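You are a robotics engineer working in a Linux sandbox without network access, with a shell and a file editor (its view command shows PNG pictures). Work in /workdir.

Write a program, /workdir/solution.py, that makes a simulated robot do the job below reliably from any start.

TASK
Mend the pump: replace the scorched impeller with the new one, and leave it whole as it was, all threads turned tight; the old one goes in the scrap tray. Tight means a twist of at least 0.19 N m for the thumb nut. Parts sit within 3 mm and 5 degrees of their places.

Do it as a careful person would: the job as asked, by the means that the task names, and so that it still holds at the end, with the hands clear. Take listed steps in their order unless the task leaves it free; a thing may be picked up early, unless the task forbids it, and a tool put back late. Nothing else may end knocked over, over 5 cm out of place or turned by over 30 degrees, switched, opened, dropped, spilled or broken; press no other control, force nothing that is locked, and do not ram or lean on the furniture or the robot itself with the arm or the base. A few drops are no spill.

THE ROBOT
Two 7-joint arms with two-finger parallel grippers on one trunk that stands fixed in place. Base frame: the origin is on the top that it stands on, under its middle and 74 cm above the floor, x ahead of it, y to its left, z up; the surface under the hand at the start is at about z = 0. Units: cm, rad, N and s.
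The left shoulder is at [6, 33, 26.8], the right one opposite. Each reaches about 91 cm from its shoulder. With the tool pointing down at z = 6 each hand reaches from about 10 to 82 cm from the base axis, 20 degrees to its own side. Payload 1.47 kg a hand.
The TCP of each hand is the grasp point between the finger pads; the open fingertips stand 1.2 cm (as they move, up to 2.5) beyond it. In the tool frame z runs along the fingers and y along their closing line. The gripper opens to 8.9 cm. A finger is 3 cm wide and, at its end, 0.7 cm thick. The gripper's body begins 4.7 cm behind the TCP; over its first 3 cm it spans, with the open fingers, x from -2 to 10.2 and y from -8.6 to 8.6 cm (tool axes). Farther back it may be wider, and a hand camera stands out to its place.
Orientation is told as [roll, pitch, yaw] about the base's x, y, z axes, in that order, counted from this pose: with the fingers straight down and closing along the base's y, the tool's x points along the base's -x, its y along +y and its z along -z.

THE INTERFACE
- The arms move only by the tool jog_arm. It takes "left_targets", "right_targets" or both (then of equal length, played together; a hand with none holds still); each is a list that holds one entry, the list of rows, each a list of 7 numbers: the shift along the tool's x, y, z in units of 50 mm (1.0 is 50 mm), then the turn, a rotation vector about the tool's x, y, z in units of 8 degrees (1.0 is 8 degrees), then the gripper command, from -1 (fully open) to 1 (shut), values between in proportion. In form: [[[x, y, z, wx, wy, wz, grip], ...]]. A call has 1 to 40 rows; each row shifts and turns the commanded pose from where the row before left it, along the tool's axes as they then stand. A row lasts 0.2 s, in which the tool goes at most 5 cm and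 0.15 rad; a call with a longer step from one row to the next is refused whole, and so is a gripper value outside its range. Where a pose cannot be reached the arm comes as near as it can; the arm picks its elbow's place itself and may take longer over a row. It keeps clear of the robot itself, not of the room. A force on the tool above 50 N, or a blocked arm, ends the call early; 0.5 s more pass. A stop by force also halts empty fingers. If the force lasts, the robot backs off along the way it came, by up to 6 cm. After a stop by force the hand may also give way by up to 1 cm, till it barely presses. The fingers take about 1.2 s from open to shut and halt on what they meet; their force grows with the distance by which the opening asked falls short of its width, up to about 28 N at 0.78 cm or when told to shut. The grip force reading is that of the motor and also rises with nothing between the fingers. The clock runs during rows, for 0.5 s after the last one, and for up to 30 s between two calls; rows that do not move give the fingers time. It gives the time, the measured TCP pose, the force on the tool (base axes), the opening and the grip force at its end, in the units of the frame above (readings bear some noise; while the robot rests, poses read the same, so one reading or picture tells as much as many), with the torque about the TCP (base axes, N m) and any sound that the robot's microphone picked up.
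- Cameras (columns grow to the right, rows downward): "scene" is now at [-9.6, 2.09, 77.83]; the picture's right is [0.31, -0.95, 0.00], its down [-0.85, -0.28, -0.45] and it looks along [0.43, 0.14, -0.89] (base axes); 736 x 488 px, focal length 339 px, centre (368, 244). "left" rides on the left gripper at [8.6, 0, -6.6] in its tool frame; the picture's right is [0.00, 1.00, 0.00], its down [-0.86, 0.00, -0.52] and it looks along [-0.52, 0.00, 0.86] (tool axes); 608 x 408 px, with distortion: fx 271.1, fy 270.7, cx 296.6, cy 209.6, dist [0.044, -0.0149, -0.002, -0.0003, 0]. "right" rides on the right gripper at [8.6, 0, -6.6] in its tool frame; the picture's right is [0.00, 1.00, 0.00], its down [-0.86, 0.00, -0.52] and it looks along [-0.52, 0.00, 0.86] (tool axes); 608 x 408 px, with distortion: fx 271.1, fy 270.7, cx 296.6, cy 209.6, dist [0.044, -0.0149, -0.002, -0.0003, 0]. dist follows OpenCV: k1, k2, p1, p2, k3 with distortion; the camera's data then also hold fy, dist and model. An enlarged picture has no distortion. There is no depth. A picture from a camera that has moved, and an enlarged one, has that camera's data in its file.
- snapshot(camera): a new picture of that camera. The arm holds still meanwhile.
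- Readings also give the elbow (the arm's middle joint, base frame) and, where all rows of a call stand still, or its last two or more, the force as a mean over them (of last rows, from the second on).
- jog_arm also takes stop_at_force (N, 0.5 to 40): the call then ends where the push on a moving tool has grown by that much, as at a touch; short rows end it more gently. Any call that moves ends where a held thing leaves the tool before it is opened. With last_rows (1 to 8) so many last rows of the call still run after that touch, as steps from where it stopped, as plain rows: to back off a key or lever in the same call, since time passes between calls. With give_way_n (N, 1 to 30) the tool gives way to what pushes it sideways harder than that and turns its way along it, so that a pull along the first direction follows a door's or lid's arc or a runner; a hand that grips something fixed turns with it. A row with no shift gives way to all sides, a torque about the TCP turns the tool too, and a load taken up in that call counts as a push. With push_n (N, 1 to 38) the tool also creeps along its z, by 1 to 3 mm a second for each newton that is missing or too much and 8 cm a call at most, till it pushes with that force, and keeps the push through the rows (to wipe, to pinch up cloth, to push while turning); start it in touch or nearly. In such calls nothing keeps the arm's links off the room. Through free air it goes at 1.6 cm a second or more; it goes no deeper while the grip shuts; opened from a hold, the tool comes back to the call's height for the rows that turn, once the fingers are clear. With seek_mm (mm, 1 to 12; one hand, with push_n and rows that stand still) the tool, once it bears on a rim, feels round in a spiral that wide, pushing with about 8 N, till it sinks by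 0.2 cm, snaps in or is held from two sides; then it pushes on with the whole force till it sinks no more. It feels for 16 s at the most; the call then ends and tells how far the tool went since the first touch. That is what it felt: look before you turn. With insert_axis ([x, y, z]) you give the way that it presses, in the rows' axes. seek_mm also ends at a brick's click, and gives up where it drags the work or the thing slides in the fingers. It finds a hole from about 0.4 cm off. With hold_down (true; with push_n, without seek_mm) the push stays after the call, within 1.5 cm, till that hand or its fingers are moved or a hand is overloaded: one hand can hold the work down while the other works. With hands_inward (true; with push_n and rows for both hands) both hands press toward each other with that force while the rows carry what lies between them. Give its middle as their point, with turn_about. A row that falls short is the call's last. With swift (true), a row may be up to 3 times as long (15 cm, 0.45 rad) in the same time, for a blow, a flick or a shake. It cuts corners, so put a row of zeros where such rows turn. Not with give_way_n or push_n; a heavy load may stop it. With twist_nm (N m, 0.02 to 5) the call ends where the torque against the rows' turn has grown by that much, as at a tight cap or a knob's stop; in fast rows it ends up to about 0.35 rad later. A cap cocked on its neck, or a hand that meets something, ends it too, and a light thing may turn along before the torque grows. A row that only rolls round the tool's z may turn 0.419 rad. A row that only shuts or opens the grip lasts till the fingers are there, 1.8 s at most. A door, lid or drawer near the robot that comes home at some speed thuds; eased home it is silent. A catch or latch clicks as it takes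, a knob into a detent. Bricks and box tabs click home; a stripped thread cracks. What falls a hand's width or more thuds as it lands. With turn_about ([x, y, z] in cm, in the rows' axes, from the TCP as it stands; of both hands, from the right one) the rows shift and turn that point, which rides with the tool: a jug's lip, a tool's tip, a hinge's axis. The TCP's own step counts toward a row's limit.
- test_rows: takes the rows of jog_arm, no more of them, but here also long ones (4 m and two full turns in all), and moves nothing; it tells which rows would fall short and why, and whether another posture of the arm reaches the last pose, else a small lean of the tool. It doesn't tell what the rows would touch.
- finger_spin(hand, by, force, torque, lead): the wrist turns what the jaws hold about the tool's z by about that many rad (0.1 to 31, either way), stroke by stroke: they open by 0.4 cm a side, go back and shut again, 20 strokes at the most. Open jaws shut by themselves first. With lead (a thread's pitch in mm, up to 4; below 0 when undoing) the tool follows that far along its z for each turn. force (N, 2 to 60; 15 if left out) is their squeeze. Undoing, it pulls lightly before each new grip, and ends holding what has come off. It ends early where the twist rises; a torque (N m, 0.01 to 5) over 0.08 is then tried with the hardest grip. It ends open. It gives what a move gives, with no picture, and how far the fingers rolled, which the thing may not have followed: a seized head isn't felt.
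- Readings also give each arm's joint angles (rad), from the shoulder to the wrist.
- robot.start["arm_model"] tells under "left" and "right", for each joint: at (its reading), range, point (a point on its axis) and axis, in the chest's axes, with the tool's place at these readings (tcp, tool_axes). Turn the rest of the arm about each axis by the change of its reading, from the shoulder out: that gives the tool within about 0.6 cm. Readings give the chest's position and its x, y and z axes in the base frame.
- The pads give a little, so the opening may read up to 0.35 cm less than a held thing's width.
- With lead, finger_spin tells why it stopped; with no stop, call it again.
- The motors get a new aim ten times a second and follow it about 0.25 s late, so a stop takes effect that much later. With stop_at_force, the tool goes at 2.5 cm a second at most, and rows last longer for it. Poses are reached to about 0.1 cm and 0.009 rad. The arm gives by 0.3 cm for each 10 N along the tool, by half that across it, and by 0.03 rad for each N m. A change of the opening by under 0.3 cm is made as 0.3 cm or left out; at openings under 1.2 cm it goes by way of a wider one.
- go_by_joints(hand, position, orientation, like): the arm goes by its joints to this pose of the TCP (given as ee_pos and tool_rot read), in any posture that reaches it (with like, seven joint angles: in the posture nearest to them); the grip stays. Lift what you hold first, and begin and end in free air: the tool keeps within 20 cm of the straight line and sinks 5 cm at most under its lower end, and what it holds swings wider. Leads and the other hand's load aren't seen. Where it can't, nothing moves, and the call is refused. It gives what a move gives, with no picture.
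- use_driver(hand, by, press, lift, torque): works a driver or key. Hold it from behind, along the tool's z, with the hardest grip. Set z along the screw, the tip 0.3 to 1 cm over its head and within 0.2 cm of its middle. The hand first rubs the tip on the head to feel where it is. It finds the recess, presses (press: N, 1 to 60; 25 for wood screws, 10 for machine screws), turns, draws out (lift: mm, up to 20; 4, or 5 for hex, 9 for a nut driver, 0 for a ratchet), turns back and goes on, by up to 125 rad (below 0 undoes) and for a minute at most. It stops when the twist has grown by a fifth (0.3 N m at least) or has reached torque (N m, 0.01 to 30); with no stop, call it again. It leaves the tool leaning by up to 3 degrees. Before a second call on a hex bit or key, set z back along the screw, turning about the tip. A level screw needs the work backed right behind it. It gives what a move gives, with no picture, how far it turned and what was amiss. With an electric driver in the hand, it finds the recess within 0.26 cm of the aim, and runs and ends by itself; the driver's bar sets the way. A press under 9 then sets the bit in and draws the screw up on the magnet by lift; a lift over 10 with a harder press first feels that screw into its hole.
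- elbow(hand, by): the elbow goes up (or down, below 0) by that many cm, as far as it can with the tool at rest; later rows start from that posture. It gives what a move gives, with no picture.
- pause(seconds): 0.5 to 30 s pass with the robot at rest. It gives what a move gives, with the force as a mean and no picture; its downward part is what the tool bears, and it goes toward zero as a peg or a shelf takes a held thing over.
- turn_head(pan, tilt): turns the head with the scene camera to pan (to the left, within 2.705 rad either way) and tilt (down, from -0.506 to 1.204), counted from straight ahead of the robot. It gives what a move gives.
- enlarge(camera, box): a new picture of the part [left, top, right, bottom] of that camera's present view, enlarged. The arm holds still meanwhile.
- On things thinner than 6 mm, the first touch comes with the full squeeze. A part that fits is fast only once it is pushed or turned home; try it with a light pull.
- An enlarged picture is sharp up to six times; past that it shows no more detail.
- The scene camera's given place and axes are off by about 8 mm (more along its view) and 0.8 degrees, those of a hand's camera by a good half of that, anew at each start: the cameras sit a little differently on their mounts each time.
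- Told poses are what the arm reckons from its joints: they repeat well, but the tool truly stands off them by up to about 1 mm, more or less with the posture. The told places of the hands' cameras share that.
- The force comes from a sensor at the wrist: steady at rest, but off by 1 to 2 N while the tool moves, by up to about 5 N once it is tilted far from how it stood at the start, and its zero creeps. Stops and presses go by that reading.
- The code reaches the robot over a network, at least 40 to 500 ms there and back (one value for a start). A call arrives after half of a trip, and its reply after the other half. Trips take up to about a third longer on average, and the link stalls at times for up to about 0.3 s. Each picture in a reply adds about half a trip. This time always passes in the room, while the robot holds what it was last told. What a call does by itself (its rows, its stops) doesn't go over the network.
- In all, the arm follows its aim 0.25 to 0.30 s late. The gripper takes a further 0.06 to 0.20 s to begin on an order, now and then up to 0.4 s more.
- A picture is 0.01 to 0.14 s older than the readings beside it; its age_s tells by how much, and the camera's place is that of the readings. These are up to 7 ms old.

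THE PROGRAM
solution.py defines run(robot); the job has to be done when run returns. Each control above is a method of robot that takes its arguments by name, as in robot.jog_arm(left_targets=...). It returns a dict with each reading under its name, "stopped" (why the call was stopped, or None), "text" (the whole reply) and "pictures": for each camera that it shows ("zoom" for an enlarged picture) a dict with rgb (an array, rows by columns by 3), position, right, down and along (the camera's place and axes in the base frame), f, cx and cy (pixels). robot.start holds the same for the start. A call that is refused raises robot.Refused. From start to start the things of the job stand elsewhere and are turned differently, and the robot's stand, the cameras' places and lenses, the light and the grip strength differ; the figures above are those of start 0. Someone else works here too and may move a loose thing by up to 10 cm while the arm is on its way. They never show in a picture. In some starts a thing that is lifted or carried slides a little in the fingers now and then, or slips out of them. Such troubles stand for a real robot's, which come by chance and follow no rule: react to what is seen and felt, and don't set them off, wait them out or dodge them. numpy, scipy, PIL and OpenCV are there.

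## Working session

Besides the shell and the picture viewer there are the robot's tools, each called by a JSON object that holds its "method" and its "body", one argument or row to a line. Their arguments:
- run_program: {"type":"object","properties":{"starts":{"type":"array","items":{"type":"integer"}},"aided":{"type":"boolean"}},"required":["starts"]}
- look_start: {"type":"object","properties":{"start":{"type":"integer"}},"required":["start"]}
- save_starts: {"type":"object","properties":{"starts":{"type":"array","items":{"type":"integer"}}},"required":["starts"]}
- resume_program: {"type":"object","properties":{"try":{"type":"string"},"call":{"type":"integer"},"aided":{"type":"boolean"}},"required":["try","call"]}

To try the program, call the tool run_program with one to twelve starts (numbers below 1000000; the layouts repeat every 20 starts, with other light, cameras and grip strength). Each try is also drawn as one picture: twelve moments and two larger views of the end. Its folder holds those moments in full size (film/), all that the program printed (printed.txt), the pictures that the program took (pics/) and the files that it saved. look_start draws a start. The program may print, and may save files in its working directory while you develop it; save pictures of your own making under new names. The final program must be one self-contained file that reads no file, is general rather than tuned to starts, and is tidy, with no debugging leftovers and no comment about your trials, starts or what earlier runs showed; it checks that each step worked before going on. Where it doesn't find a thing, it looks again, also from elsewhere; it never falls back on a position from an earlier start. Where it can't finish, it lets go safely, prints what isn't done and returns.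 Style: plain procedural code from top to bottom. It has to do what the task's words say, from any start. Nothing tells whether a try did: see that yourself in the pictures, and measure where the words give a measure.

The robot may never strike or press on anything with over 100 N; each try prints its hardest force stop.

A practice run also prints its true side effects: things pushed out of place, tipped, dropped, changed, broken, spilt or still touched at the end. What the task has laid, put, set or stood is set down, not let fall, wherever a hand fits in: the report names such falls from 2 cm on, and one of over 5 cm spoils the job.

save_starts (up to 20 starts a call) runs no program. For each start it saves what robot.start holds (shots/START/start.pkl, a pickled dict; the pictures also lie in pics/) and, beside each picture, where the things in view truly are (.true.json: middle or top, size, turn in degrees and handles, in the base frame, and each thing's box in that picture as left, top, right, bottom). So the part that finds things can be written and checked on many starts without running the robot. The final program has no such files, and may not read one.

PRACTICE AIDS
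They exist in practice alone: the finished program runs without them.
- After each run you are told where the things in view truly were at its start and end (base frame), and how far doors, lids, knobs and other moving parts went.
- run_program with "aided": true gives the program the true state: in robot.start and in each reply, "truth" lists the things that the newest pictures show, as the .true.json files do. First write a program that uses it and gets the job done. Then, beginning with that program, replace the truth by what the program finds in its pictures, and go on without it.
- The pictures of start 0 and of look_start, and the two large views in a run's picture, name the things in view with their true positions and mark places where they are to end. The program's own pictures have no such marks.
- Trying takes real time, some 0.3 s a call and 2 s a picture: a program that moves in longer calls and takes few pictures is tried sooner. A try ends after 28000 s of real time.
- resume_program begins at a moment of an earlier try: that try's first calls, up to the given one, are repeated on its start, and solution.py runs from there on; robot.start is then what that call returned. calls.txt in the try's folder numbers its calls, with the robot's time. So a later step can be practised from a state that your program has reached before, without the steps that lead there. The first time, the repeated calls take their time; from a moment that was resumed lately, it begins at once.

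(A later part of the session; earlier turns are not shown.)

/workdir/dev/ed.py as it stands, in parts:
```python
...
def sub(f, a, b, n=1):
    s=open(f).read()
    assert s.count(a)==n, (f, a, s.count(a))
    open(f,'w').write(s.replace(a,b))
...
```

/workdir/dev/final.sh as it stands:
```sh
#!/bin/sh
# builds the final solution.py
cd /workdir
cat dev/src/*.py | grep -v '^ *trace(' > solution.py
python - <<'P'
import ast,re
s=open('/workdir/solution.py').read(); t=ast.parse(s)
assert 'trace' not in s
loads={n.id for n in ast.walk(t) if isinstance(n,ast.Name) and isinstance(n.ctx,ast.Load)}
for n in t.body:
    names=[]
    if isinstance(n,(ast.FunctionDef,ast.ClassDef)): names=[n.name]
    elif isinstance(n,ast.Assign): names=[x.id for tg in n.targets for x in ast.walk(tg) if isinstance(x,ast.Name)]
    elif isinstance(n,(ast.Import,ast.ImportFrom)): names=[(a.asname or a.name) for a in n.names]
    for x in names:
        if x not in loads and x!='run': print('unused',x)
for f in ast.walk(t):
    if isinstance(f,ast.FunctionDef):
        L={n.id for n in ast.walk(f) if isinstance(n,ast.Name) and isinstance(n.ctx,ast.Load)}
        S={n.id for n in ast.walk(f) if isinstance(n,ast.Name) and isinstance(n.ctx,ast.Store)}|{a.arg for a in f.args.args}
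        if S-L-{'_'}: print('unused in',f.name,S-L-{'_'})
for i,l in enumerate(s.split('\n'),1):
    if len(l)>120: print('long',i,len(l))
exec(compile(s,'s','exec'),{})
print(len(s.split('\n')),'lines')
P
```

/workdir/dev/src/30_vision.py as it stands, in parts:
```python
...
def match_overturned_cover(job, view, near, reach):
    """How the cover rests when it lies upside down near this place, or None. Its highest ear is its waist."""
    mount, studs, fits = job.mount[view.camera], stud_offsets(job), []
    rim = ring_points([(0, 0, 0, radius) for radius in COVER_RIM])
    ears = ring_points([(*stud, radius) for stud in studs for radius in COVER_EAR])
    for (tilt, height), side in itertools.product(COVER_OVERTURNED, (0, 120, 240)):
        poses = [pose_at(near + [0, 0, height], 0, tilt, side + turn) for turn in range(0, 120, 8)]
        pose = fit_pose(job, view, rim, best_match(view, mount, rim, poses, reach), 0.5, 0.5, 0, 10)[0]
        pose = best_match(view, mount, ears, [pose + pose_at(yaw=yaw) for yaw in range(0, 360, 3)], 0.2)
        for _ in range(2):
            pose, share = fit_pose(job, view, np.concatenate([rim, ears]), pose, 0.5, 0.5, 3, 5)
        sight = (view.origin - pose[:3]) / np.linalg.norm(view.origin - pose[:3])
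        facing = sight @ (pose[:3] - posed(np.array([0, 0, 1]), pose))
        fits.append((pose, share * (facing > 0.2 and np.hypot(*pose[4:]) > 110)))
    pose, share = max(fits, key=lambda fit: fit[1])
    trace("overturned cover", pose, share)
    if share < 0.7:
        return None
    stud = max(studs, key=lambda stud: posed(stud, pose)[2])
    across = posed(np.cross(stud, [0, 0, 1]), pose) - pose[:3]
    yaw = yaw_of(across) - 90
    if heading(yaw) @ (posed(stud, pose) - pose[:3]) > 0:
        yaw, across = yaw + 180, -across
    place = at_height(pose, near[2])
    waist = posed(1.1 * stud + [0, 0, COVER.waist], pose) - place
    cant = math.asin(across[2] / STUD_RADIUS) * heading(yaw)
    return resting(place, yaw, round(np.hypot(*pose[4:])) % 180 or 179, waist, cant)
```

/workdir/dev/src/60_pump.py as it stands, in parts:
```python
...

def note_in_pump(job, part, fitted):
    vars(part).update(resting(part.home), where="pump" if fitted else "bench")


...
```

{"method": "run_program", "body": {
  "starts": [760,761,762,763,764,765,766,767,768,769,770,771]
}}

```text
start 760: the program ran to its end; ended at 1128 s after 569 calls; force stops 0; side effects: none; picture: runs/055_start760/film.png
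truly, at the start (base frame, cm): new impeller middle [24.5, 10.9, 1.8], turned -118.0 degrees; pump cover middle [19.6, 2.6, 11.4], turned -90.0 degrees; thumb nut middle [23.7, 3.0, 11.3], turned -90.0 degrees; thumb nut middle [16.3, 7.7, 11.3], turned -90.0 degrees; thumb nut middle [15.5, -1.3, 11.3], turned -90.0 degrees; scrap top [25.6, 27.4, 0.4], turned -99.0 degrees; pump leaflet middle [51.0, 6.3, 13.3], turned -81.0 degrees; copper elbow middle [36.5, 50.0, 1.4], turned 130.0 degrees; scrap tray middle [25.6, 27.4, 1.3], turned -99.0 degrees; masking tape middle [56.0, 42.0, 1.3], turned -65.0 degrees
truly, at the end (base frame, cm): new impeller middle [18.5, 3.0, 8.4], turned -115.0 degrees; pump cover middle [19.6, 2.5, 11.4], turned -90.0 degrees; thumb nut middle [23.7, 3.0, 11.3], turned -152.0 degrees; thumb nut middle [16.3, 7.7, 11.3], turned -143.0 degrees; thumb nut middle [15.5, -1.3, 11.3], turned 7.0 degrees; scorched impeller middle [24.9, 26.5, 2.2], turned -74.0 degrees; scrap top [25.6, 27.4, 0.4], turned -99.0 degrees; tool box lid middle [55.4, -46.0, 16.7], turned to -0.0 degrees (shut 0.0, open 105.0); tool box middle [55.5, -46.0, 6.2], turned -88.0 degrees
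truly, parts that move: tool box lid turns from 0 (shut) to 105 (open) degrees: -0 at the start, -0 to -0 on the way, -0 at the end
The pump is mended and the old impeller lies in the scrap tray.

start 761: the program ran to its end; ended at 994 s after 565 calls; force stops 0; side effects: none; picture: runs/055_start761/film.png
truly, at the start (base frame, cm): new impeller middle [15.2, 11.1, 1.8], turned 125.0 degrees; pump cover middle [24.6, 7.5, 11.4], turned -90.0 degrees; thumb nut middle [28.7, 8.0, 11.3], turned -90.0 degrees; thumb nut middle [21.3, 12.7, 11.3], turned -90.0 degrees; thumb nut middle [20.5, 3.7, 11.3], turned -90.0 degrees; scrap top [32.5, 25.7, 0.4], turned 125.0 degrees; pump leaflet middle [62.5, 5.7, 13.3], turned -89.0 degrees; copper elbow middle [41.5, 55.0, 1.4], turned 130.0 degrees; scrap tray middle [32.5, 25.7, 1.3], turned 125.0 degrees; masking tape middle [61.0, 47.0, 1.3], turned -65.0 degrees
truly, at the end (base frame, cm): pump cover middle [24.6, 7.6, 11.4], turned -90.0 degrees; thumb nut middle [28.7, 8.0, 11.3], turned -117.0 degrees; thumb nut middle [21.3, 12.7, 11.3], turned -153.0 degrees; thumb nut middle [20.5, 3.7, 11.3], turned -120.0 degrees; scorched impeller middle [32.3, 25.4, 2.2], turned -61.0 degrees; scrap top [32.5, 25.7, 0.4], turned 125.0 degrees; tool box lid middle [60.4, -41.0, 16.7], turned to -0.0 degrees (shut 0.0, open 105.0); tool box middle [60.5, -41.0, 6.2], turned -88.0 degrees
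truly, parts that move: tool box lid turns from 0 (shut) to 105 (open) degrees: -0 at the start, -0 to -0 on the way, -0 at the end
The pump is mended and the old impeller lies in the scrap tray.

start 762: the program ran to its end; ended at 1196 s after 657 calls; force stops 0; side effects: none; picture: runs/055_start762/film.png
truly, at the start (base frame, cm): new impeller middle [18.8, -7.3, 1.8], turned -146.0 degrees; thrust bush middle [28.5, 8.0, 10.8], turned -90.0 degrees; pump cover middle [29.6, 7.5, 11.4], turned -90.0 degrees; thumb nut middle [33.7, 8.0, 11.3], turned -90.0 degrees; thumb nut middle [26.3, 12.7, 11.3], turned -90.0 degrees; thumb nut middle [25.5, 3.7, 11.3], turned -90.0 degrees; scrap top [29.0, 26.5, 0.4], turned -86.0 degrees; pump leaflet middle [63.7, 11.9, 13.3], turned -94.0 degrees; copper elbow middle [46.5, 55.0, 1.4], turned 130.0 degrees; scrap tray middle [29.0, 26.5, 1.3], turned -86.0 degrees; masking tape middle [66.0, 47.0, 1.3], turned -65.0 degrees
truly, at the end (base frame, cm): pump cover middle [29.5, 7.5, 11.4], turned -90.0 degrees; thumb nut middle [33.7, 8.0, 11.3], turned -139.0 degrees; thumb nut middle [26.3, 12.7, 11.3], turned -122.0 degrees; thumb nut middle [25.5, 3.7, 11.3], turned -146.0 degrees; scorched impeller middle [31.4, 29.8, 2.5], turned 49.0 degrees; scrap top [29.0, 26.6, 0.4], turned -86.0 degrees; tool box lid middle [65.4, -41.0, 16.7], turned to -0.0 degrees (shut 0.0, open 105.0)
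truly, parts that move: tool box lid turns from 0 (shut) to 105 (open) degrees: -0 at the start, -0 to -0 on the way, -0 at the end
The old impeller has slipped out of the hand.
The cover has slipped out of the hand.
The pump is mended and the old impeller lies in the scrap tray.

start 763: the program ran to its end; ended at 1185 s after 590 calls; force stops 0; side effects: none; picture: runs/055_start763/film.png
truly, at the start (base frame, cm): new impeller middle [12.8, -3.8, 1.8], turned -109.0 degrees; pump cover middle [29.6, 7.5, 11.4], turned -90.0 degrees; thumb nut middle [33.7, 8.0, 11.3], turned -90.0 degrees; thumb nut middle [26.3, 12.7, 11.3], turned -90.0 degrees; thumb nut middle [25.5, 3.7, 11.3], turned -90.0 degrees; scrap top [20.8, 33.6, 0.4], turned -105.0 degrees; pump leaflet middle [54.4, 4.0, 13.3], turned -95.0 degrees; scrap tray middle [20.8, 33.6, 1.3], turned -105.0 degrees; copper elbow middle [46.5, 55.0, 1.4], turned 130.0 degrees
truly, at the end (base frame, cm): pump cover middle [29.6, 7.6, 11.4], turned -90.0 degrees; thumb nut middle [33.7, 8.0, 11.3], turned -126.0 degrees; thumb nut middle [26.3, 12.7, 11.3], turned -134.0 degrees; thumb nut middle [25.5, 3.7, 11.3], turned -137.0 degrees; scorched impeller middle [21.0, 33.9, 2.2], turned 76.0 degrees; scrap top [20.8, 33.6, 0.4], turned -105.0 degrees; tool box lid middle [65.4, -41.0, 16.7], turned to -0.0 degrees (shut 0.0, open 105.0)
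truly, parts that move: tool box lid turns from 0 (shut) to 105 (open) degrees: -0 at the start, -0 to -0 on the way, -0 at the end
The pump is mended and the old impeller lies in the scrap tray.

start 764: the program ran to its end; ended at 1339 s after 774 calls; force stops 0; side effects: none; picture: runs/055_start764/film.png
truly, at the start (base frame, cm): new impeller middle [23.8, 3.8, 1.8], turned 110.0 degrees; thrust bush middle [23.5, 23.0, 10.8], turned -90.0 degrees; pump cover middle [24.6, 22.6, 11.4], turned -90.0 degrees; thumb nut middle [28.7, 23.0, 11.3], turned -90.0 degrees; thumb nut middle [21.3, 27.7, 11.3], turned -90.0 degrees; thumb nut middle [20.5, 18.7, 11.3], turned -90.0 degrees; scrap top [22.1, 46.8, 0.4], turned -115.0 degrees; pump leaflet middle [48.8, 25.9, 13.3], turned -84.0 degrees; tool box lid middle [60.4, -26.0, 16.7], turned to -0.0 degrees (shut 0.0, open 105.0); scrap tray middle [22.1, 46.8, 1.3], turned -115.0 degrees
truly, at the end (base frame, cm): new impeller middle [23.5, 23.0, 8.4], turned 118.0 degrees; thrust bush middle [23.5, 23.0, 10.8], turned 165.0 degrees; pump cover middle [24.7, 22.6, 11.4], turned -90.0 degrees; thumb nut middle [28.7, 23.0, 11.3], turned -138.0 degrees; thumb nut middle [21.3, 27.7, 11.3], turned -159.0 degrees; thumb nut middle [20.5, 18.7, 11.3], turned -76.0 degrees; scorched impeller middle [22.5, 46.5, 2.2], turned 163.0 degrees; scrap top [22.1, 46.8, 0.4], turned -115.0 degrees; tool box lid middle [60.4, -26.0, 16.7], turned to -0.0 degrees (shut 0.0, open 105.0); chiller plate middle [30.5, -31.4, 1.5], turned 0.0 degrees; tool box middle [60.5, -26.0, 6.2], turned -88.0 degrees; chiller plate middle [30.5, -39.6, 1.5], turned 0.0 degrees
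truly, parts that move: tool box lid turns from 0 (shut) to 105 (open) degrees: -0 at the start, -0 to -0 on the way, -0 at the end
The pump is mended and the old impeller lies in the scrap tray.

start 765: the program ran to its end; ended at 1232 s after 721 calls; force stops 0; side effects: none; picture: runs/055_start765/film.png
truly, at the start (base frame, cm): new impeller middle [35.5, -6.3, 1.8], turned -60.0 degrees; thrust bush middle [23.5, 23.0, 10.8], turned -90.0 degrees; pump cover middle [24.6, 22.5, 11.4], turned -90.0 degrees; thumb nut middle [28.7, 23.0, 11.3], turned -90.0 degrees; thumb nut middle [21.3, 27.7, 11.3], turned -90.0 degrees; thumb nut middle [20.5, 18.7, 11.3], turned -90.0 degrees; scrap top [21.6, 48.6, 0.4], turned -108.0 degrees; scrap tray middle [21.6, 48.6, 1.3], turned -108.0 degrees; pump leaflet middle [55.1, 19.9, 13.3], turned -104.0 degrees; copper elbow middle [41.5, 70.0, 1.4], turned 130.0 degrees
truly, at the end (base frame, cm): thrust bush middle [23.5, 23.0, 10.8], turned -151.0 degrees; pump cover middle [24.6, 22.5, 11.4], turned -90.0 degrees; thumb nut middle [28.7, 23.0, 11.3], turned -138.0 degrees; thumb nut middle [21.3, 27.7, 11.3], turned -52.0 degrees; thumb nut middle [20.5, 18.7, 11.3], turned 94.0 degrees; scorched impeller middle [21.6, 48.7, 2.2], turned 68.0 degrees; scrap top [21.6, 48.6, 0.4], turned -108.0 degrees; tool box lid middle [60.4, -26.0, 16.7], turned to -0.0 degrees (shut 0.0, open 105.0); chiller plate middle [30.5, -31.4, 1.5], turned 0.0 degrees; tool box middle [60.5, -26.0, 6.2], turned -88.0 degrees; chiller plate middle [30.5, -39.6, 1.5], turned 0.0 degrees
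truly, parts that move: tool box lid turns from 0 (shut) to 105 (open) degrees: -0 at the start, -0 to -0 on the way, -0 at the end
The second thumb nut has slipped out of the hand.
The second thumb nut has slipped out of the hand.
The pump is mended and the old impeller lies in the scrap tray.

start 766: the program ran to its end; ended at 897 s after 539 calls; force stops 0; side effects: none; picture: runs/055_start766/film.png
truly, at the start (base frame, cm): new impeller middle [16.3, -11.7, 1.8], turned -115.0 degrees; pump cover middle [24.6, 2.5, 11.4], turned -90.0 degrees; thumb nut middle [28.7, 3.0, 11.3], turned -90.0 degrees; thumb nut middle [21.3, 7.7, 11.3], turned -90.0 degrees; thumb nut middle [20.5, -1.3, 11.3], turned -90.0 degrees; scrap top [19.0, 17.6, 0.4], turned -8.0 degrees; pump leaflet middle [55.3, 5.9, 13.3], turned -107.0 degrees; scrap tray middle [19.0, 17.6, 1.3], turned -8.0 degrees; copper elbow middle [41.5, 50.0, 1.4], turned 130.0 degrees; masking tape middle [61.0, 42.0, 1.3], turned -65.0 degrees
truly, at the end (base frame, cm): pump cover middle [24.5, 2.6, 11.4], turned -90.0 degrees; thumb nut middle [28.7, 3.0, 11.3], turned -122.0 degrees; thumb nut middle [21.3, 7.7, 11.3], turned -10.0 degrees; thumb nut middle [20.5, -1.3, 11.3], turned 124.0 degrees; scorched impeller middle [19.3, 17.4, 2.2], turned -124.0 degrees; scrap top [19.0, 17.6, 0.4], turned -8.0 degrees; tool box lid middle [60.4, -46.0, 16.7], turned to -0.0 degrees (shut 0.0, open 105.0)
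truly, parts that move: tool box lid turns from 0 (shut) to 105 (open) degrees: -0 at the start, -0 to -0 on the way, -0 at the end
The pump is mended and the old impeller lies in the scrap tray.

start 767: the program ran to its end; ended at 977 s after 572 calls; force stops 0; side effects: none; picture: runs/055_start767/film.png
truly, at the start (base frame, cm): new impeller middle [21.8, -9.5, 1.8], turned 154.0 degrees; pump cover middle [19.6, 2.6, 11.4], turned -90.0 degrees; thumb nut middle [23.7, 3.0, 11.3], turned -90.0 degrees; thumb nut middle [16.3, 7.7, 11.3], turned -90.0 degrees; thumb nut middle [15.5, -1.3, 11.3], turned -90.0 degrees; scrap top [31.3, 30.8, 0.4], turned -83.0 degrees; masking tape middle [56.0, 42.0, 1.3], turned -65.0 degrees; scrap tray middle [31.3, 30.8, 1.3], turned -83.0 degrees; copper elbow middle [36.5, 50.0, 1.4], turned 130.0 degrees; pump leaflet middle [54.1, 1.3, 13.3], turned -91.0 degrees
truly, at the end (base frame, cm): pump cover middle [19.5, 2.6, 11.4], turned -90.0 degrees; thumb nut middle [23.7, 3.0, 11.3], turned -139.0 degrees; thumb nut middle [16.3, 7.7, 11.3], turned -140.0 degrees; thumb nut middle [15.5, -1.3, 11.3], turned -25.0 degrees; scorched impeller middle [31.6, 31.3, 2.2], turned -79.0 degrees; scrap top [31.3, 30.8, 0.4], turned -83.0 degrees; tool box lid middle [55.4, -46.0, 16.7], turned to -0.0 degrees (shut 0.0, open 105.0); tool box middle [55.5, -46.0, 6.2], turned -88.0 degrees
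truly, parts that move: tool box lid turns from 0 (shut) to 105 (open) degrees: -0 at the start, -0 to -0 on the way, -0 at the end
The pump is mended and the old impeller lies in the scrap tray.

start 768: the program ran to its end; ended at 1098 s after 613 calls; force stops 0; side effects: none; picture: runs/055_start768/film.png
truly, at the start (base frame, cm): new impeller middle [22.1, -0.4, 1.8], turned 117.0 degrees; pump cover middle [24.6, 12.5, 11.4], turned -90.0 degrees; thumb nut middle [28.7, 13.0, 11.3], turned -90.0 degrees; thumb nut middle [21.3, 17.7, 11.3], turned -90.0 degrees; thumb nut middle [20.5, 8.7, 11.3], turned -90.0 degrees; scrap top [28.7, 29.5, 0.4], turned -159.0 degrees; pump leaflet middle [52.9, 16.9, 13.3], turned -104.0 degrees; scrap tray middle [28.7, 29.5, 1.3], turned -159.0 degrees; copper elbow middle [41.5, 60.0, 1.4], turned 130.0 degrees; masking tape middle [61.0, 52.0, 1.3], turned -65.0 degrees; tool box lid middle [60.4, -36.0, 16.7], turned to -0.0 degrees (shut 0.0, open 105.0)
truly, at the end (base frame, cm): pump cover middle [24.5, 12.6, 11.4], turned -90.0 degrees; thumb nut middle [28.7, 13.0, 11.3], turned -134.0 degrees; thumb nut middle [21.3, 17.7, 11.3], turned 142.0 degrees; thumb nut middle [20.5, 8.7, 11.3], turned 101.0 degrees; scorched impeller middle [28.7, 29.5, 2.2], turned -89.0 degrees; scrap top [28.7, 29.5, 0.4], turned -159.0 degrees; tool box lid middle [60.4, -36.0, 16.7], turned to -0.0 degrees (shut 0.0, open 105.0); tool box middle [60.5, -36.0, 6.2], turned -88.0 degrees; chiller plate middle [30.5, -41.4, 1.5], turned 0.0 degrees
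truly, parts that move: tool box lid turns from 0 (shut) to 105 (open) degrees: -0 at the start, -0 to -0 on the way, -0 at the end
The pump is mended and the old impeller lies in the scrap tray.

start 769: the program ran to its end; ended at 1160 s after 656 calls; force stops 0; side effects: none; picture: runs/055_start769/film.png
truly, at the start (base frame, cm): new impeller middle [36.7, -4.7, 1.8], turned 89.0 degrees; thrust bush middle [28.5, 8.0, 10.8], turned -90.0 degrees; pump cover middle [29.6, 7.5, 11.4], turned -90.0 degrees; thumb nut middle [33.7, 8.0, 11.3], turned -90.0 degrees; thumb nut middle [26.3, 12.7, 11.3], turned -90.0 degrees; thumb nut middle [25.5, 3.7, 11.3], turned -90.0 degrees; scrap top [33.3, 43.9, 0.4], turned -96.0 degrees; pump leaflet middle [54.1, 12.3, 13.3], turned -91.0 degrees; scrap tray middle [33.3, 43.9, 1.3], turned -96.0 degrees
truly, at the end (base frame, cm): new impeller middle [28.5, 8.0, 8.4], turned 107.0 degrees; thrust bush middle [28.5, 8.0, 10.8], turned -28.0 degrees; pump cover middle [29.6, 7.5, 11.4], turned -89.0 degrees; thumb nut middle [33.7, 8.0, 11.3], turned -112.0 degrees; thumb nut middle [26.3, 12.7, 11.3], turned -81.0 degrees; thumb nut middle [25.5, 3.7, 11.3], turned -137.0 degrees; scorched impeller middle [33.1, 43.1, 2.2], turned -140.0 degrees; scrap top [33.3, 43.9, 0.4], turned -96.0 degrees; tool box lid middle [65.4, -41.0, 16.7], turned to -0.0 degrees (shut 0.0, open 105.0)
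truly, parts that move: tool box lid turns from 0 (shut) to 105 (open) degrees: -0 at the start, -0 to -0 on the way, -0 at the end
The pump is mended and the old impeller lies in the scrap tray.

start 770: the program ran to its end; ended at 1149 s after 615 calls; force stops 0; side effects: none; picture: runs/055_start770/film.png
truly, at the start (base frame, cm): new impeller middle [21.2, 1.6, 1.8], turned -164.0 degrees; pump cover middle [24.6, 12.6, 11.4], turned -90.0 degrees; thumb nut middle [28.7, 13.0, 11.3], turned -90.0 degrees; thumb nut middle [21.3, 17.7, 11.3], turned -90.0 degrees; thumb nut middle [20.5, 8.7, 11.3], turned -90.0 degrees; scrap top [25.1, 47.3, 0.4], turned -125.0 degrees; pump leaflet middle [49.1, 11.2, 13.3], turned -101.0 degrees; scrap tray middle [25.1, 47.3, 1.3], turned -125.0 degrees; copper elbow middle [41.5, 60.0, 1.4], turned 130.0 degrees
truly, at the end (base frame, cm): pump cover middle [24.5, 12.6, 11.4], turned -90.0 degrees; thumb nut middle [28.7, 13.0, 11.3], turned -136.0 degrees; thumb nut middle [21.3, 17.7, 11.3], turned -176.0 degrees; thumb nut middle [20.5, 8.7, 11.3], turned -151.0 degrees; scorched impeller middle [26.0, 46.5, 2.2], turned -164.0 degrees; scrap top [25.1, 47.3, 0.4], turned -125.0 degrees; tool box lid middle [60.4, -36.0, 16.7], turned to -0.0 degrees (shut 0.0, open 105.0); tool box middle [60.5, -36.0, 6.2], turned -88.0 degrees; chiller plate middle [30.5, -41.4, 1.5], turned 0.0 degrees
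truly, parts that move: tool box lid turns from 0 (shut) to 105 (open) degrees: -0 at the start, -0 to -0 on the way, -0 at the end
The pump is mended and the old impeller lies in the scrap tray.

start 771: the program ran to its end; ended at 1347 s after 669 calls; force stops 0; side effects: none; picture: runs/055_start771/film.png
truly, at the start (base frame, cm): new impeller middle [33.7, 2.8, 1.8], turned 134.0 degrees; pump cover middle [19.6, 7.6, 11.4], turned -90.0 degrees; thumb nut middle [23.7, 8.0, 11.3], turned -90.0 degrees; thumb nut middle [16.3, 12.7, 11.3], turned -90.0 degrees; thumb nut middle [15.5, 3.7, 11.3], turned -90.0 degrees; scrap top [29.7, 38.4, 0.4], turned -88.0 degrees; pump leaflet middle [51.9, 12.0, 13.3], turned -91.0 degrees; scrap tray middle [29.7, 38.4, 1.3], turned -88.0 degrees; copper elbow middle [36.5, 55.0, 1.4], turned 130.0 degrees
truly, at the end (base frame, cm): new impeller middle [18.5, 8.0, 8.4], turned 140.0 degrees; pump cover middle [19.5, 7.5, 11.4], turned -90.0 degrees; thumb nut middle [23.7, 8.0, 11.3], turned 25.0 degrees; thumb nut middle [16.3, 12.7, 11.3], turned -69.0 degrees; thumb nut middle [15.5, 3.7, 11.3], turned -30.0 degrees; scorched impeller middle [29.4, 38.1, 2.2], turned 111.0 degrees; scrap top [29.7, 38.4, 0.4], turned -88.0 degrees; tool box lid middle [55.4, -41.0, 16.7], turned to -0.0 degrees (shut 0.0, open 105.0); tool box middle [55.5, -41.0, 6.2], turned -88.0 degrees
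truly, parts that move: tool box lid turns from 0 (shut) to 105 (open) degrees: -0 at the start, -0 to -0 on the way, -0 at the end
The third thumb nut has slipped out of the hand.
The old impeller has slipped out of the hand.
The pump is mended and the old impeller lies in the scrap tray.
```

```bash
cd /workdir; dev/L 055_start762 130 | sed -n '/SLIP/,/===== 8/p' | head -24; grep -h "is tight at" runs/055*/log.txt | awk '{print $(NF-2)}' | sort | uniq -c | tr '\n' ' '; grep -c FLIP runs/055*/log.txt | grep -v ":0"; grep -h STOP runs/055*/log.txt | cut -c1-150
```

```text
[274 462s] SLIP at [29.56 24.45 13.32] width 2.62
[274 462s] PRINT The old impeller has slipped out of the hand.
[280 466s] sight old impeller [30.7 22.73 0.4 -0. ] 0.06 0.0
[280 466s] sight old impeller down [30.61 22.73 0.4 -0. ] 0.06 0.0
[280 466s] shape 0.78 None
[285 469s] sight old impeller [32.82 28.28 0.4 0. ] 0.2 0.5
[285 469s] sight old impeller down [32.77 31.05 0.4 -0. ] 0.35 0.56
[285 469s] shape 0.89 (73, 320, array([30.97, 30.4 , 0.4 ]))
[285 469s] FOUND old impeller bench [30.97 30.4 0.4 ] 73
[285 469s] ===== 7 lay the old impeller in the scrap tray tests 63
[292 490s] sight old impeller [31.39 28.89 1.57 -0. ] 0.18 0.85
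[292 490s] sight old impeller down [31.85 32.22 0.34 0. ] 0.33 0.31
[292 490s] shape 0.92 (73, 315, array([30.9 , 30.67, 0.4 ]))
[297 498s] ===== 8 fit the new impeller tests 65
[366 621s] SLIP at [28.72 4.18 18.16] width 0.0
[366 621s] PRINT The cover has slipped out of the hand.
[372 626s] sight cover [ 28.8 7.78 9. 123.17] 0.36 0.67
[376 628s] sight cover [ 28.94 7.43 9.25 -124.59] 0.44 0.75
[376 628s] raised [ 28.17 7.19 13.83 0. -8.6 -20.11] 0.56 True
[381 632s] sight cover [ 28.94 7.47 9.2 -124.45] 0.42 0.75
[381 632s] raised [ 28.23 7.08 14.04 0. -6.68 -21.08] 0.53 True
[385 635s] sight cover [ 32.68 -2.72 -0. -150.16] 0.32 0.83
[385 635s] overturned cover [ 32.12 -4.13 4.46 133.19 -52.82 126.89] 0.84
[385 635s] FOUND cover bench [32.12 -4.13 0. ] 137
      1 0.26       5 0.28       7 0.29       4 0.30       6 0.31       4 0.32       2 0.33       2 0.35       1 0.36       1 0.38       2 0.40       1 0.41 [274 462s] STOP stopped in row 11 (right hand): the held thing left the tool; the commanded pose is now the measured one
[366 621s] STOP stopped in row 9 (right hand): the held thing left the tool; the commanded pose is now the measured one
[500 807s] STOP stopped in row 11 (right hand): the held thing left the tool; the commanded pose is now the measured one
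[528 843s] STOP stopped in row 5 (right hand): the held thing left the tool; the commanded pose is now the measured one
[242 465s] STOP stopped in row 5 (right hand): the held thing left the tool; the commanded pose is now the measured one
[325 630s] STOP stopped in row 4 (left hand): the held thing left the tool; the commanded pose is now the measured one
```

View /workdir/runs/055_start762/film.png

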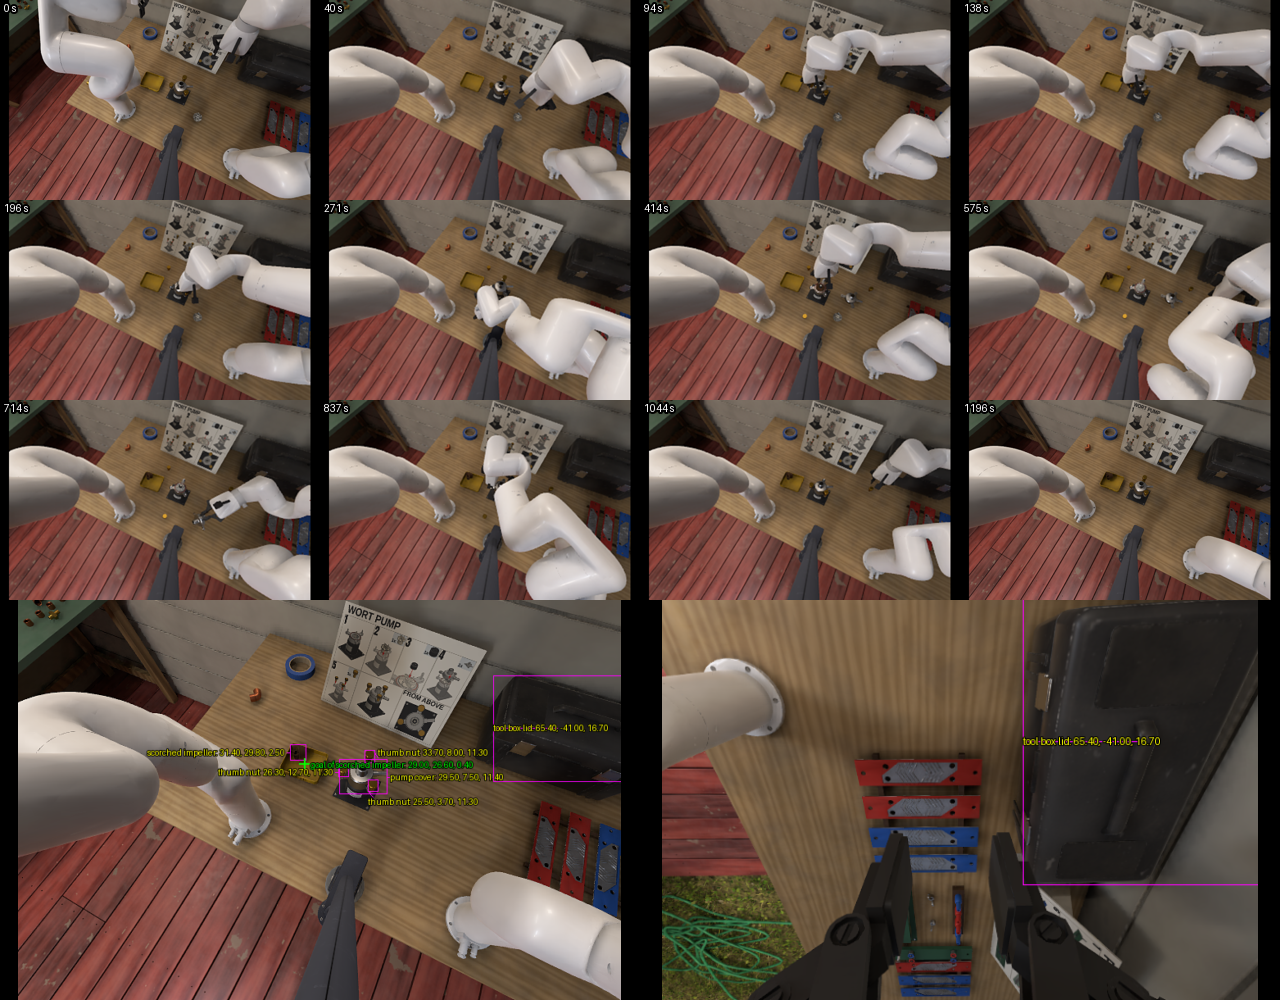

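```bash
cd /workdir; ls; ls start0/pics runs/001*/pics runs/002*/pics 2>/dev/null | head -40; ls *.png /tmp/*leaf* 2>/dev/null
```

```text
dev
pics
runs
shots
solution.py
start0
runs/002_start4/pics:
000_left.json
000_left.png
000_right.json
000_right.png
000_scene.json
000_scene.png
001_zoom.json
001_zoom.png
002_zoom.json
002_zoom.png
003_zoom.json
003_zoom.png
004_zoom.json
004_zoom.png

start0/pics:
000_left.json
000_left.png
000_right.json
000_right.png
000_scene.json
000_scene.png
```

```bash
cd /workdir; ls runs | head -8; ls pics | head; python - <<'E'
import cv2,glob,numpy as np
fs=sorted(glob.glob('runs/002_start4/pics/*zoom.png'))
ims=[cv2.resize(cv2.imread(f),(690,460)) for f in fs]
cv2.imwrite('/tmp/a.png',np.vstack([np.hstack(ims[:2]),np.hstack(ims[2:4])]))
E
```

```text
002_start4
003_start2
004_start2
005_start2
006_start2
007_start2
008_start2
009_start2
```

View /tmp/a.png

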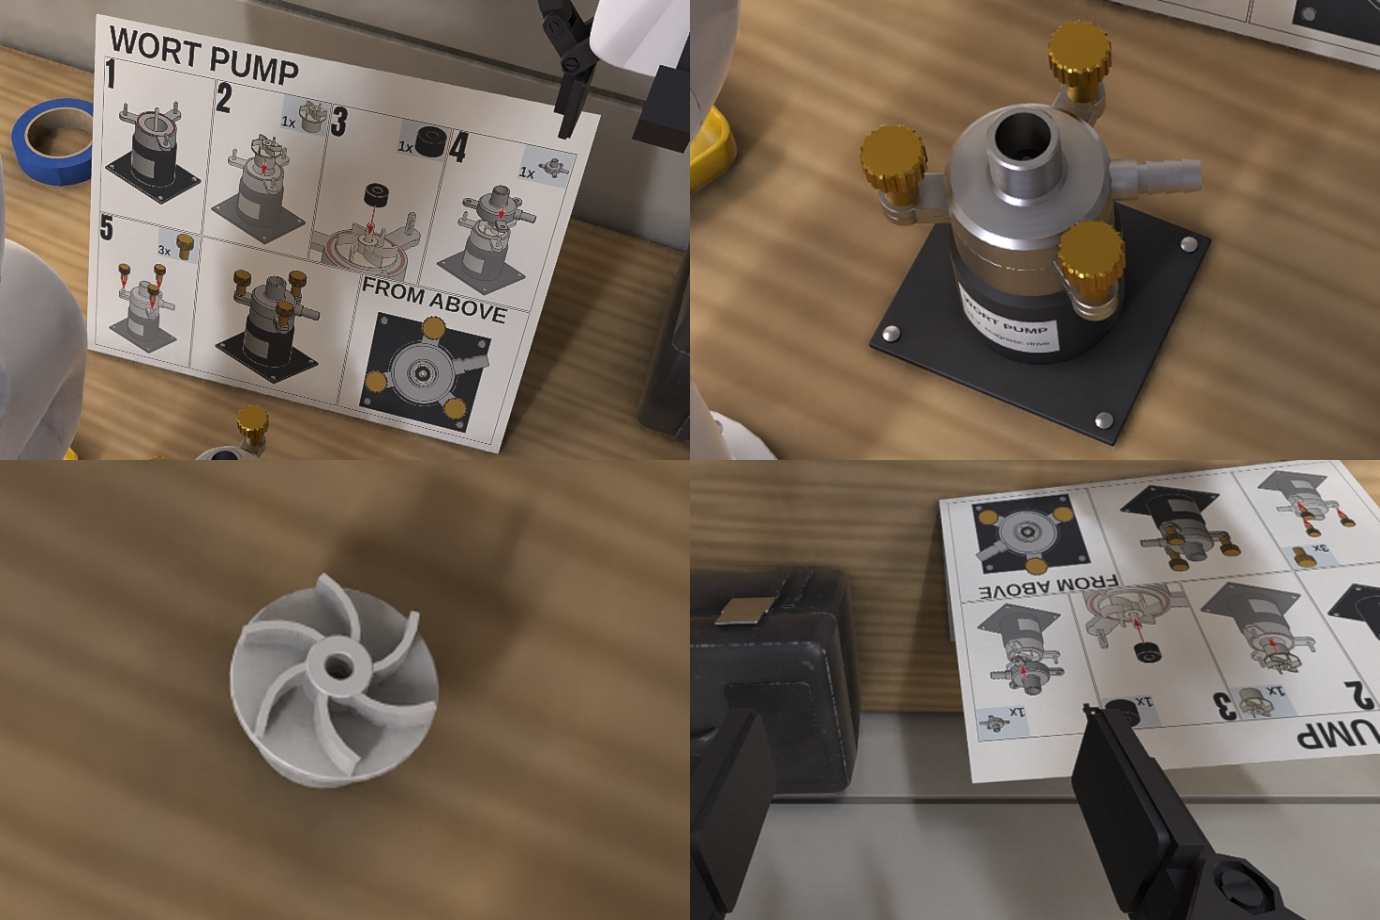

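```bash
cd /workdir/dev; sed -i 's/note_in_pump(job, /note_in_pump(/' src/*.py; sed -i 's/if share < 0.7:\n        return None\n    stud/X/' src/30_vision.py; cat > /tmp/e.py <<'E'
from ed import *
sub(V,'''    if share < 0.7:
        return None
    stud''','''    if share < 0.62:
        return None
    stud''')
E
PYTHONPATH=. python /tmp/e.py; ./final.sh; ./mkdev.sh; cp -r src src_v56
```

```text
1676 lines
1775 solution.py
```

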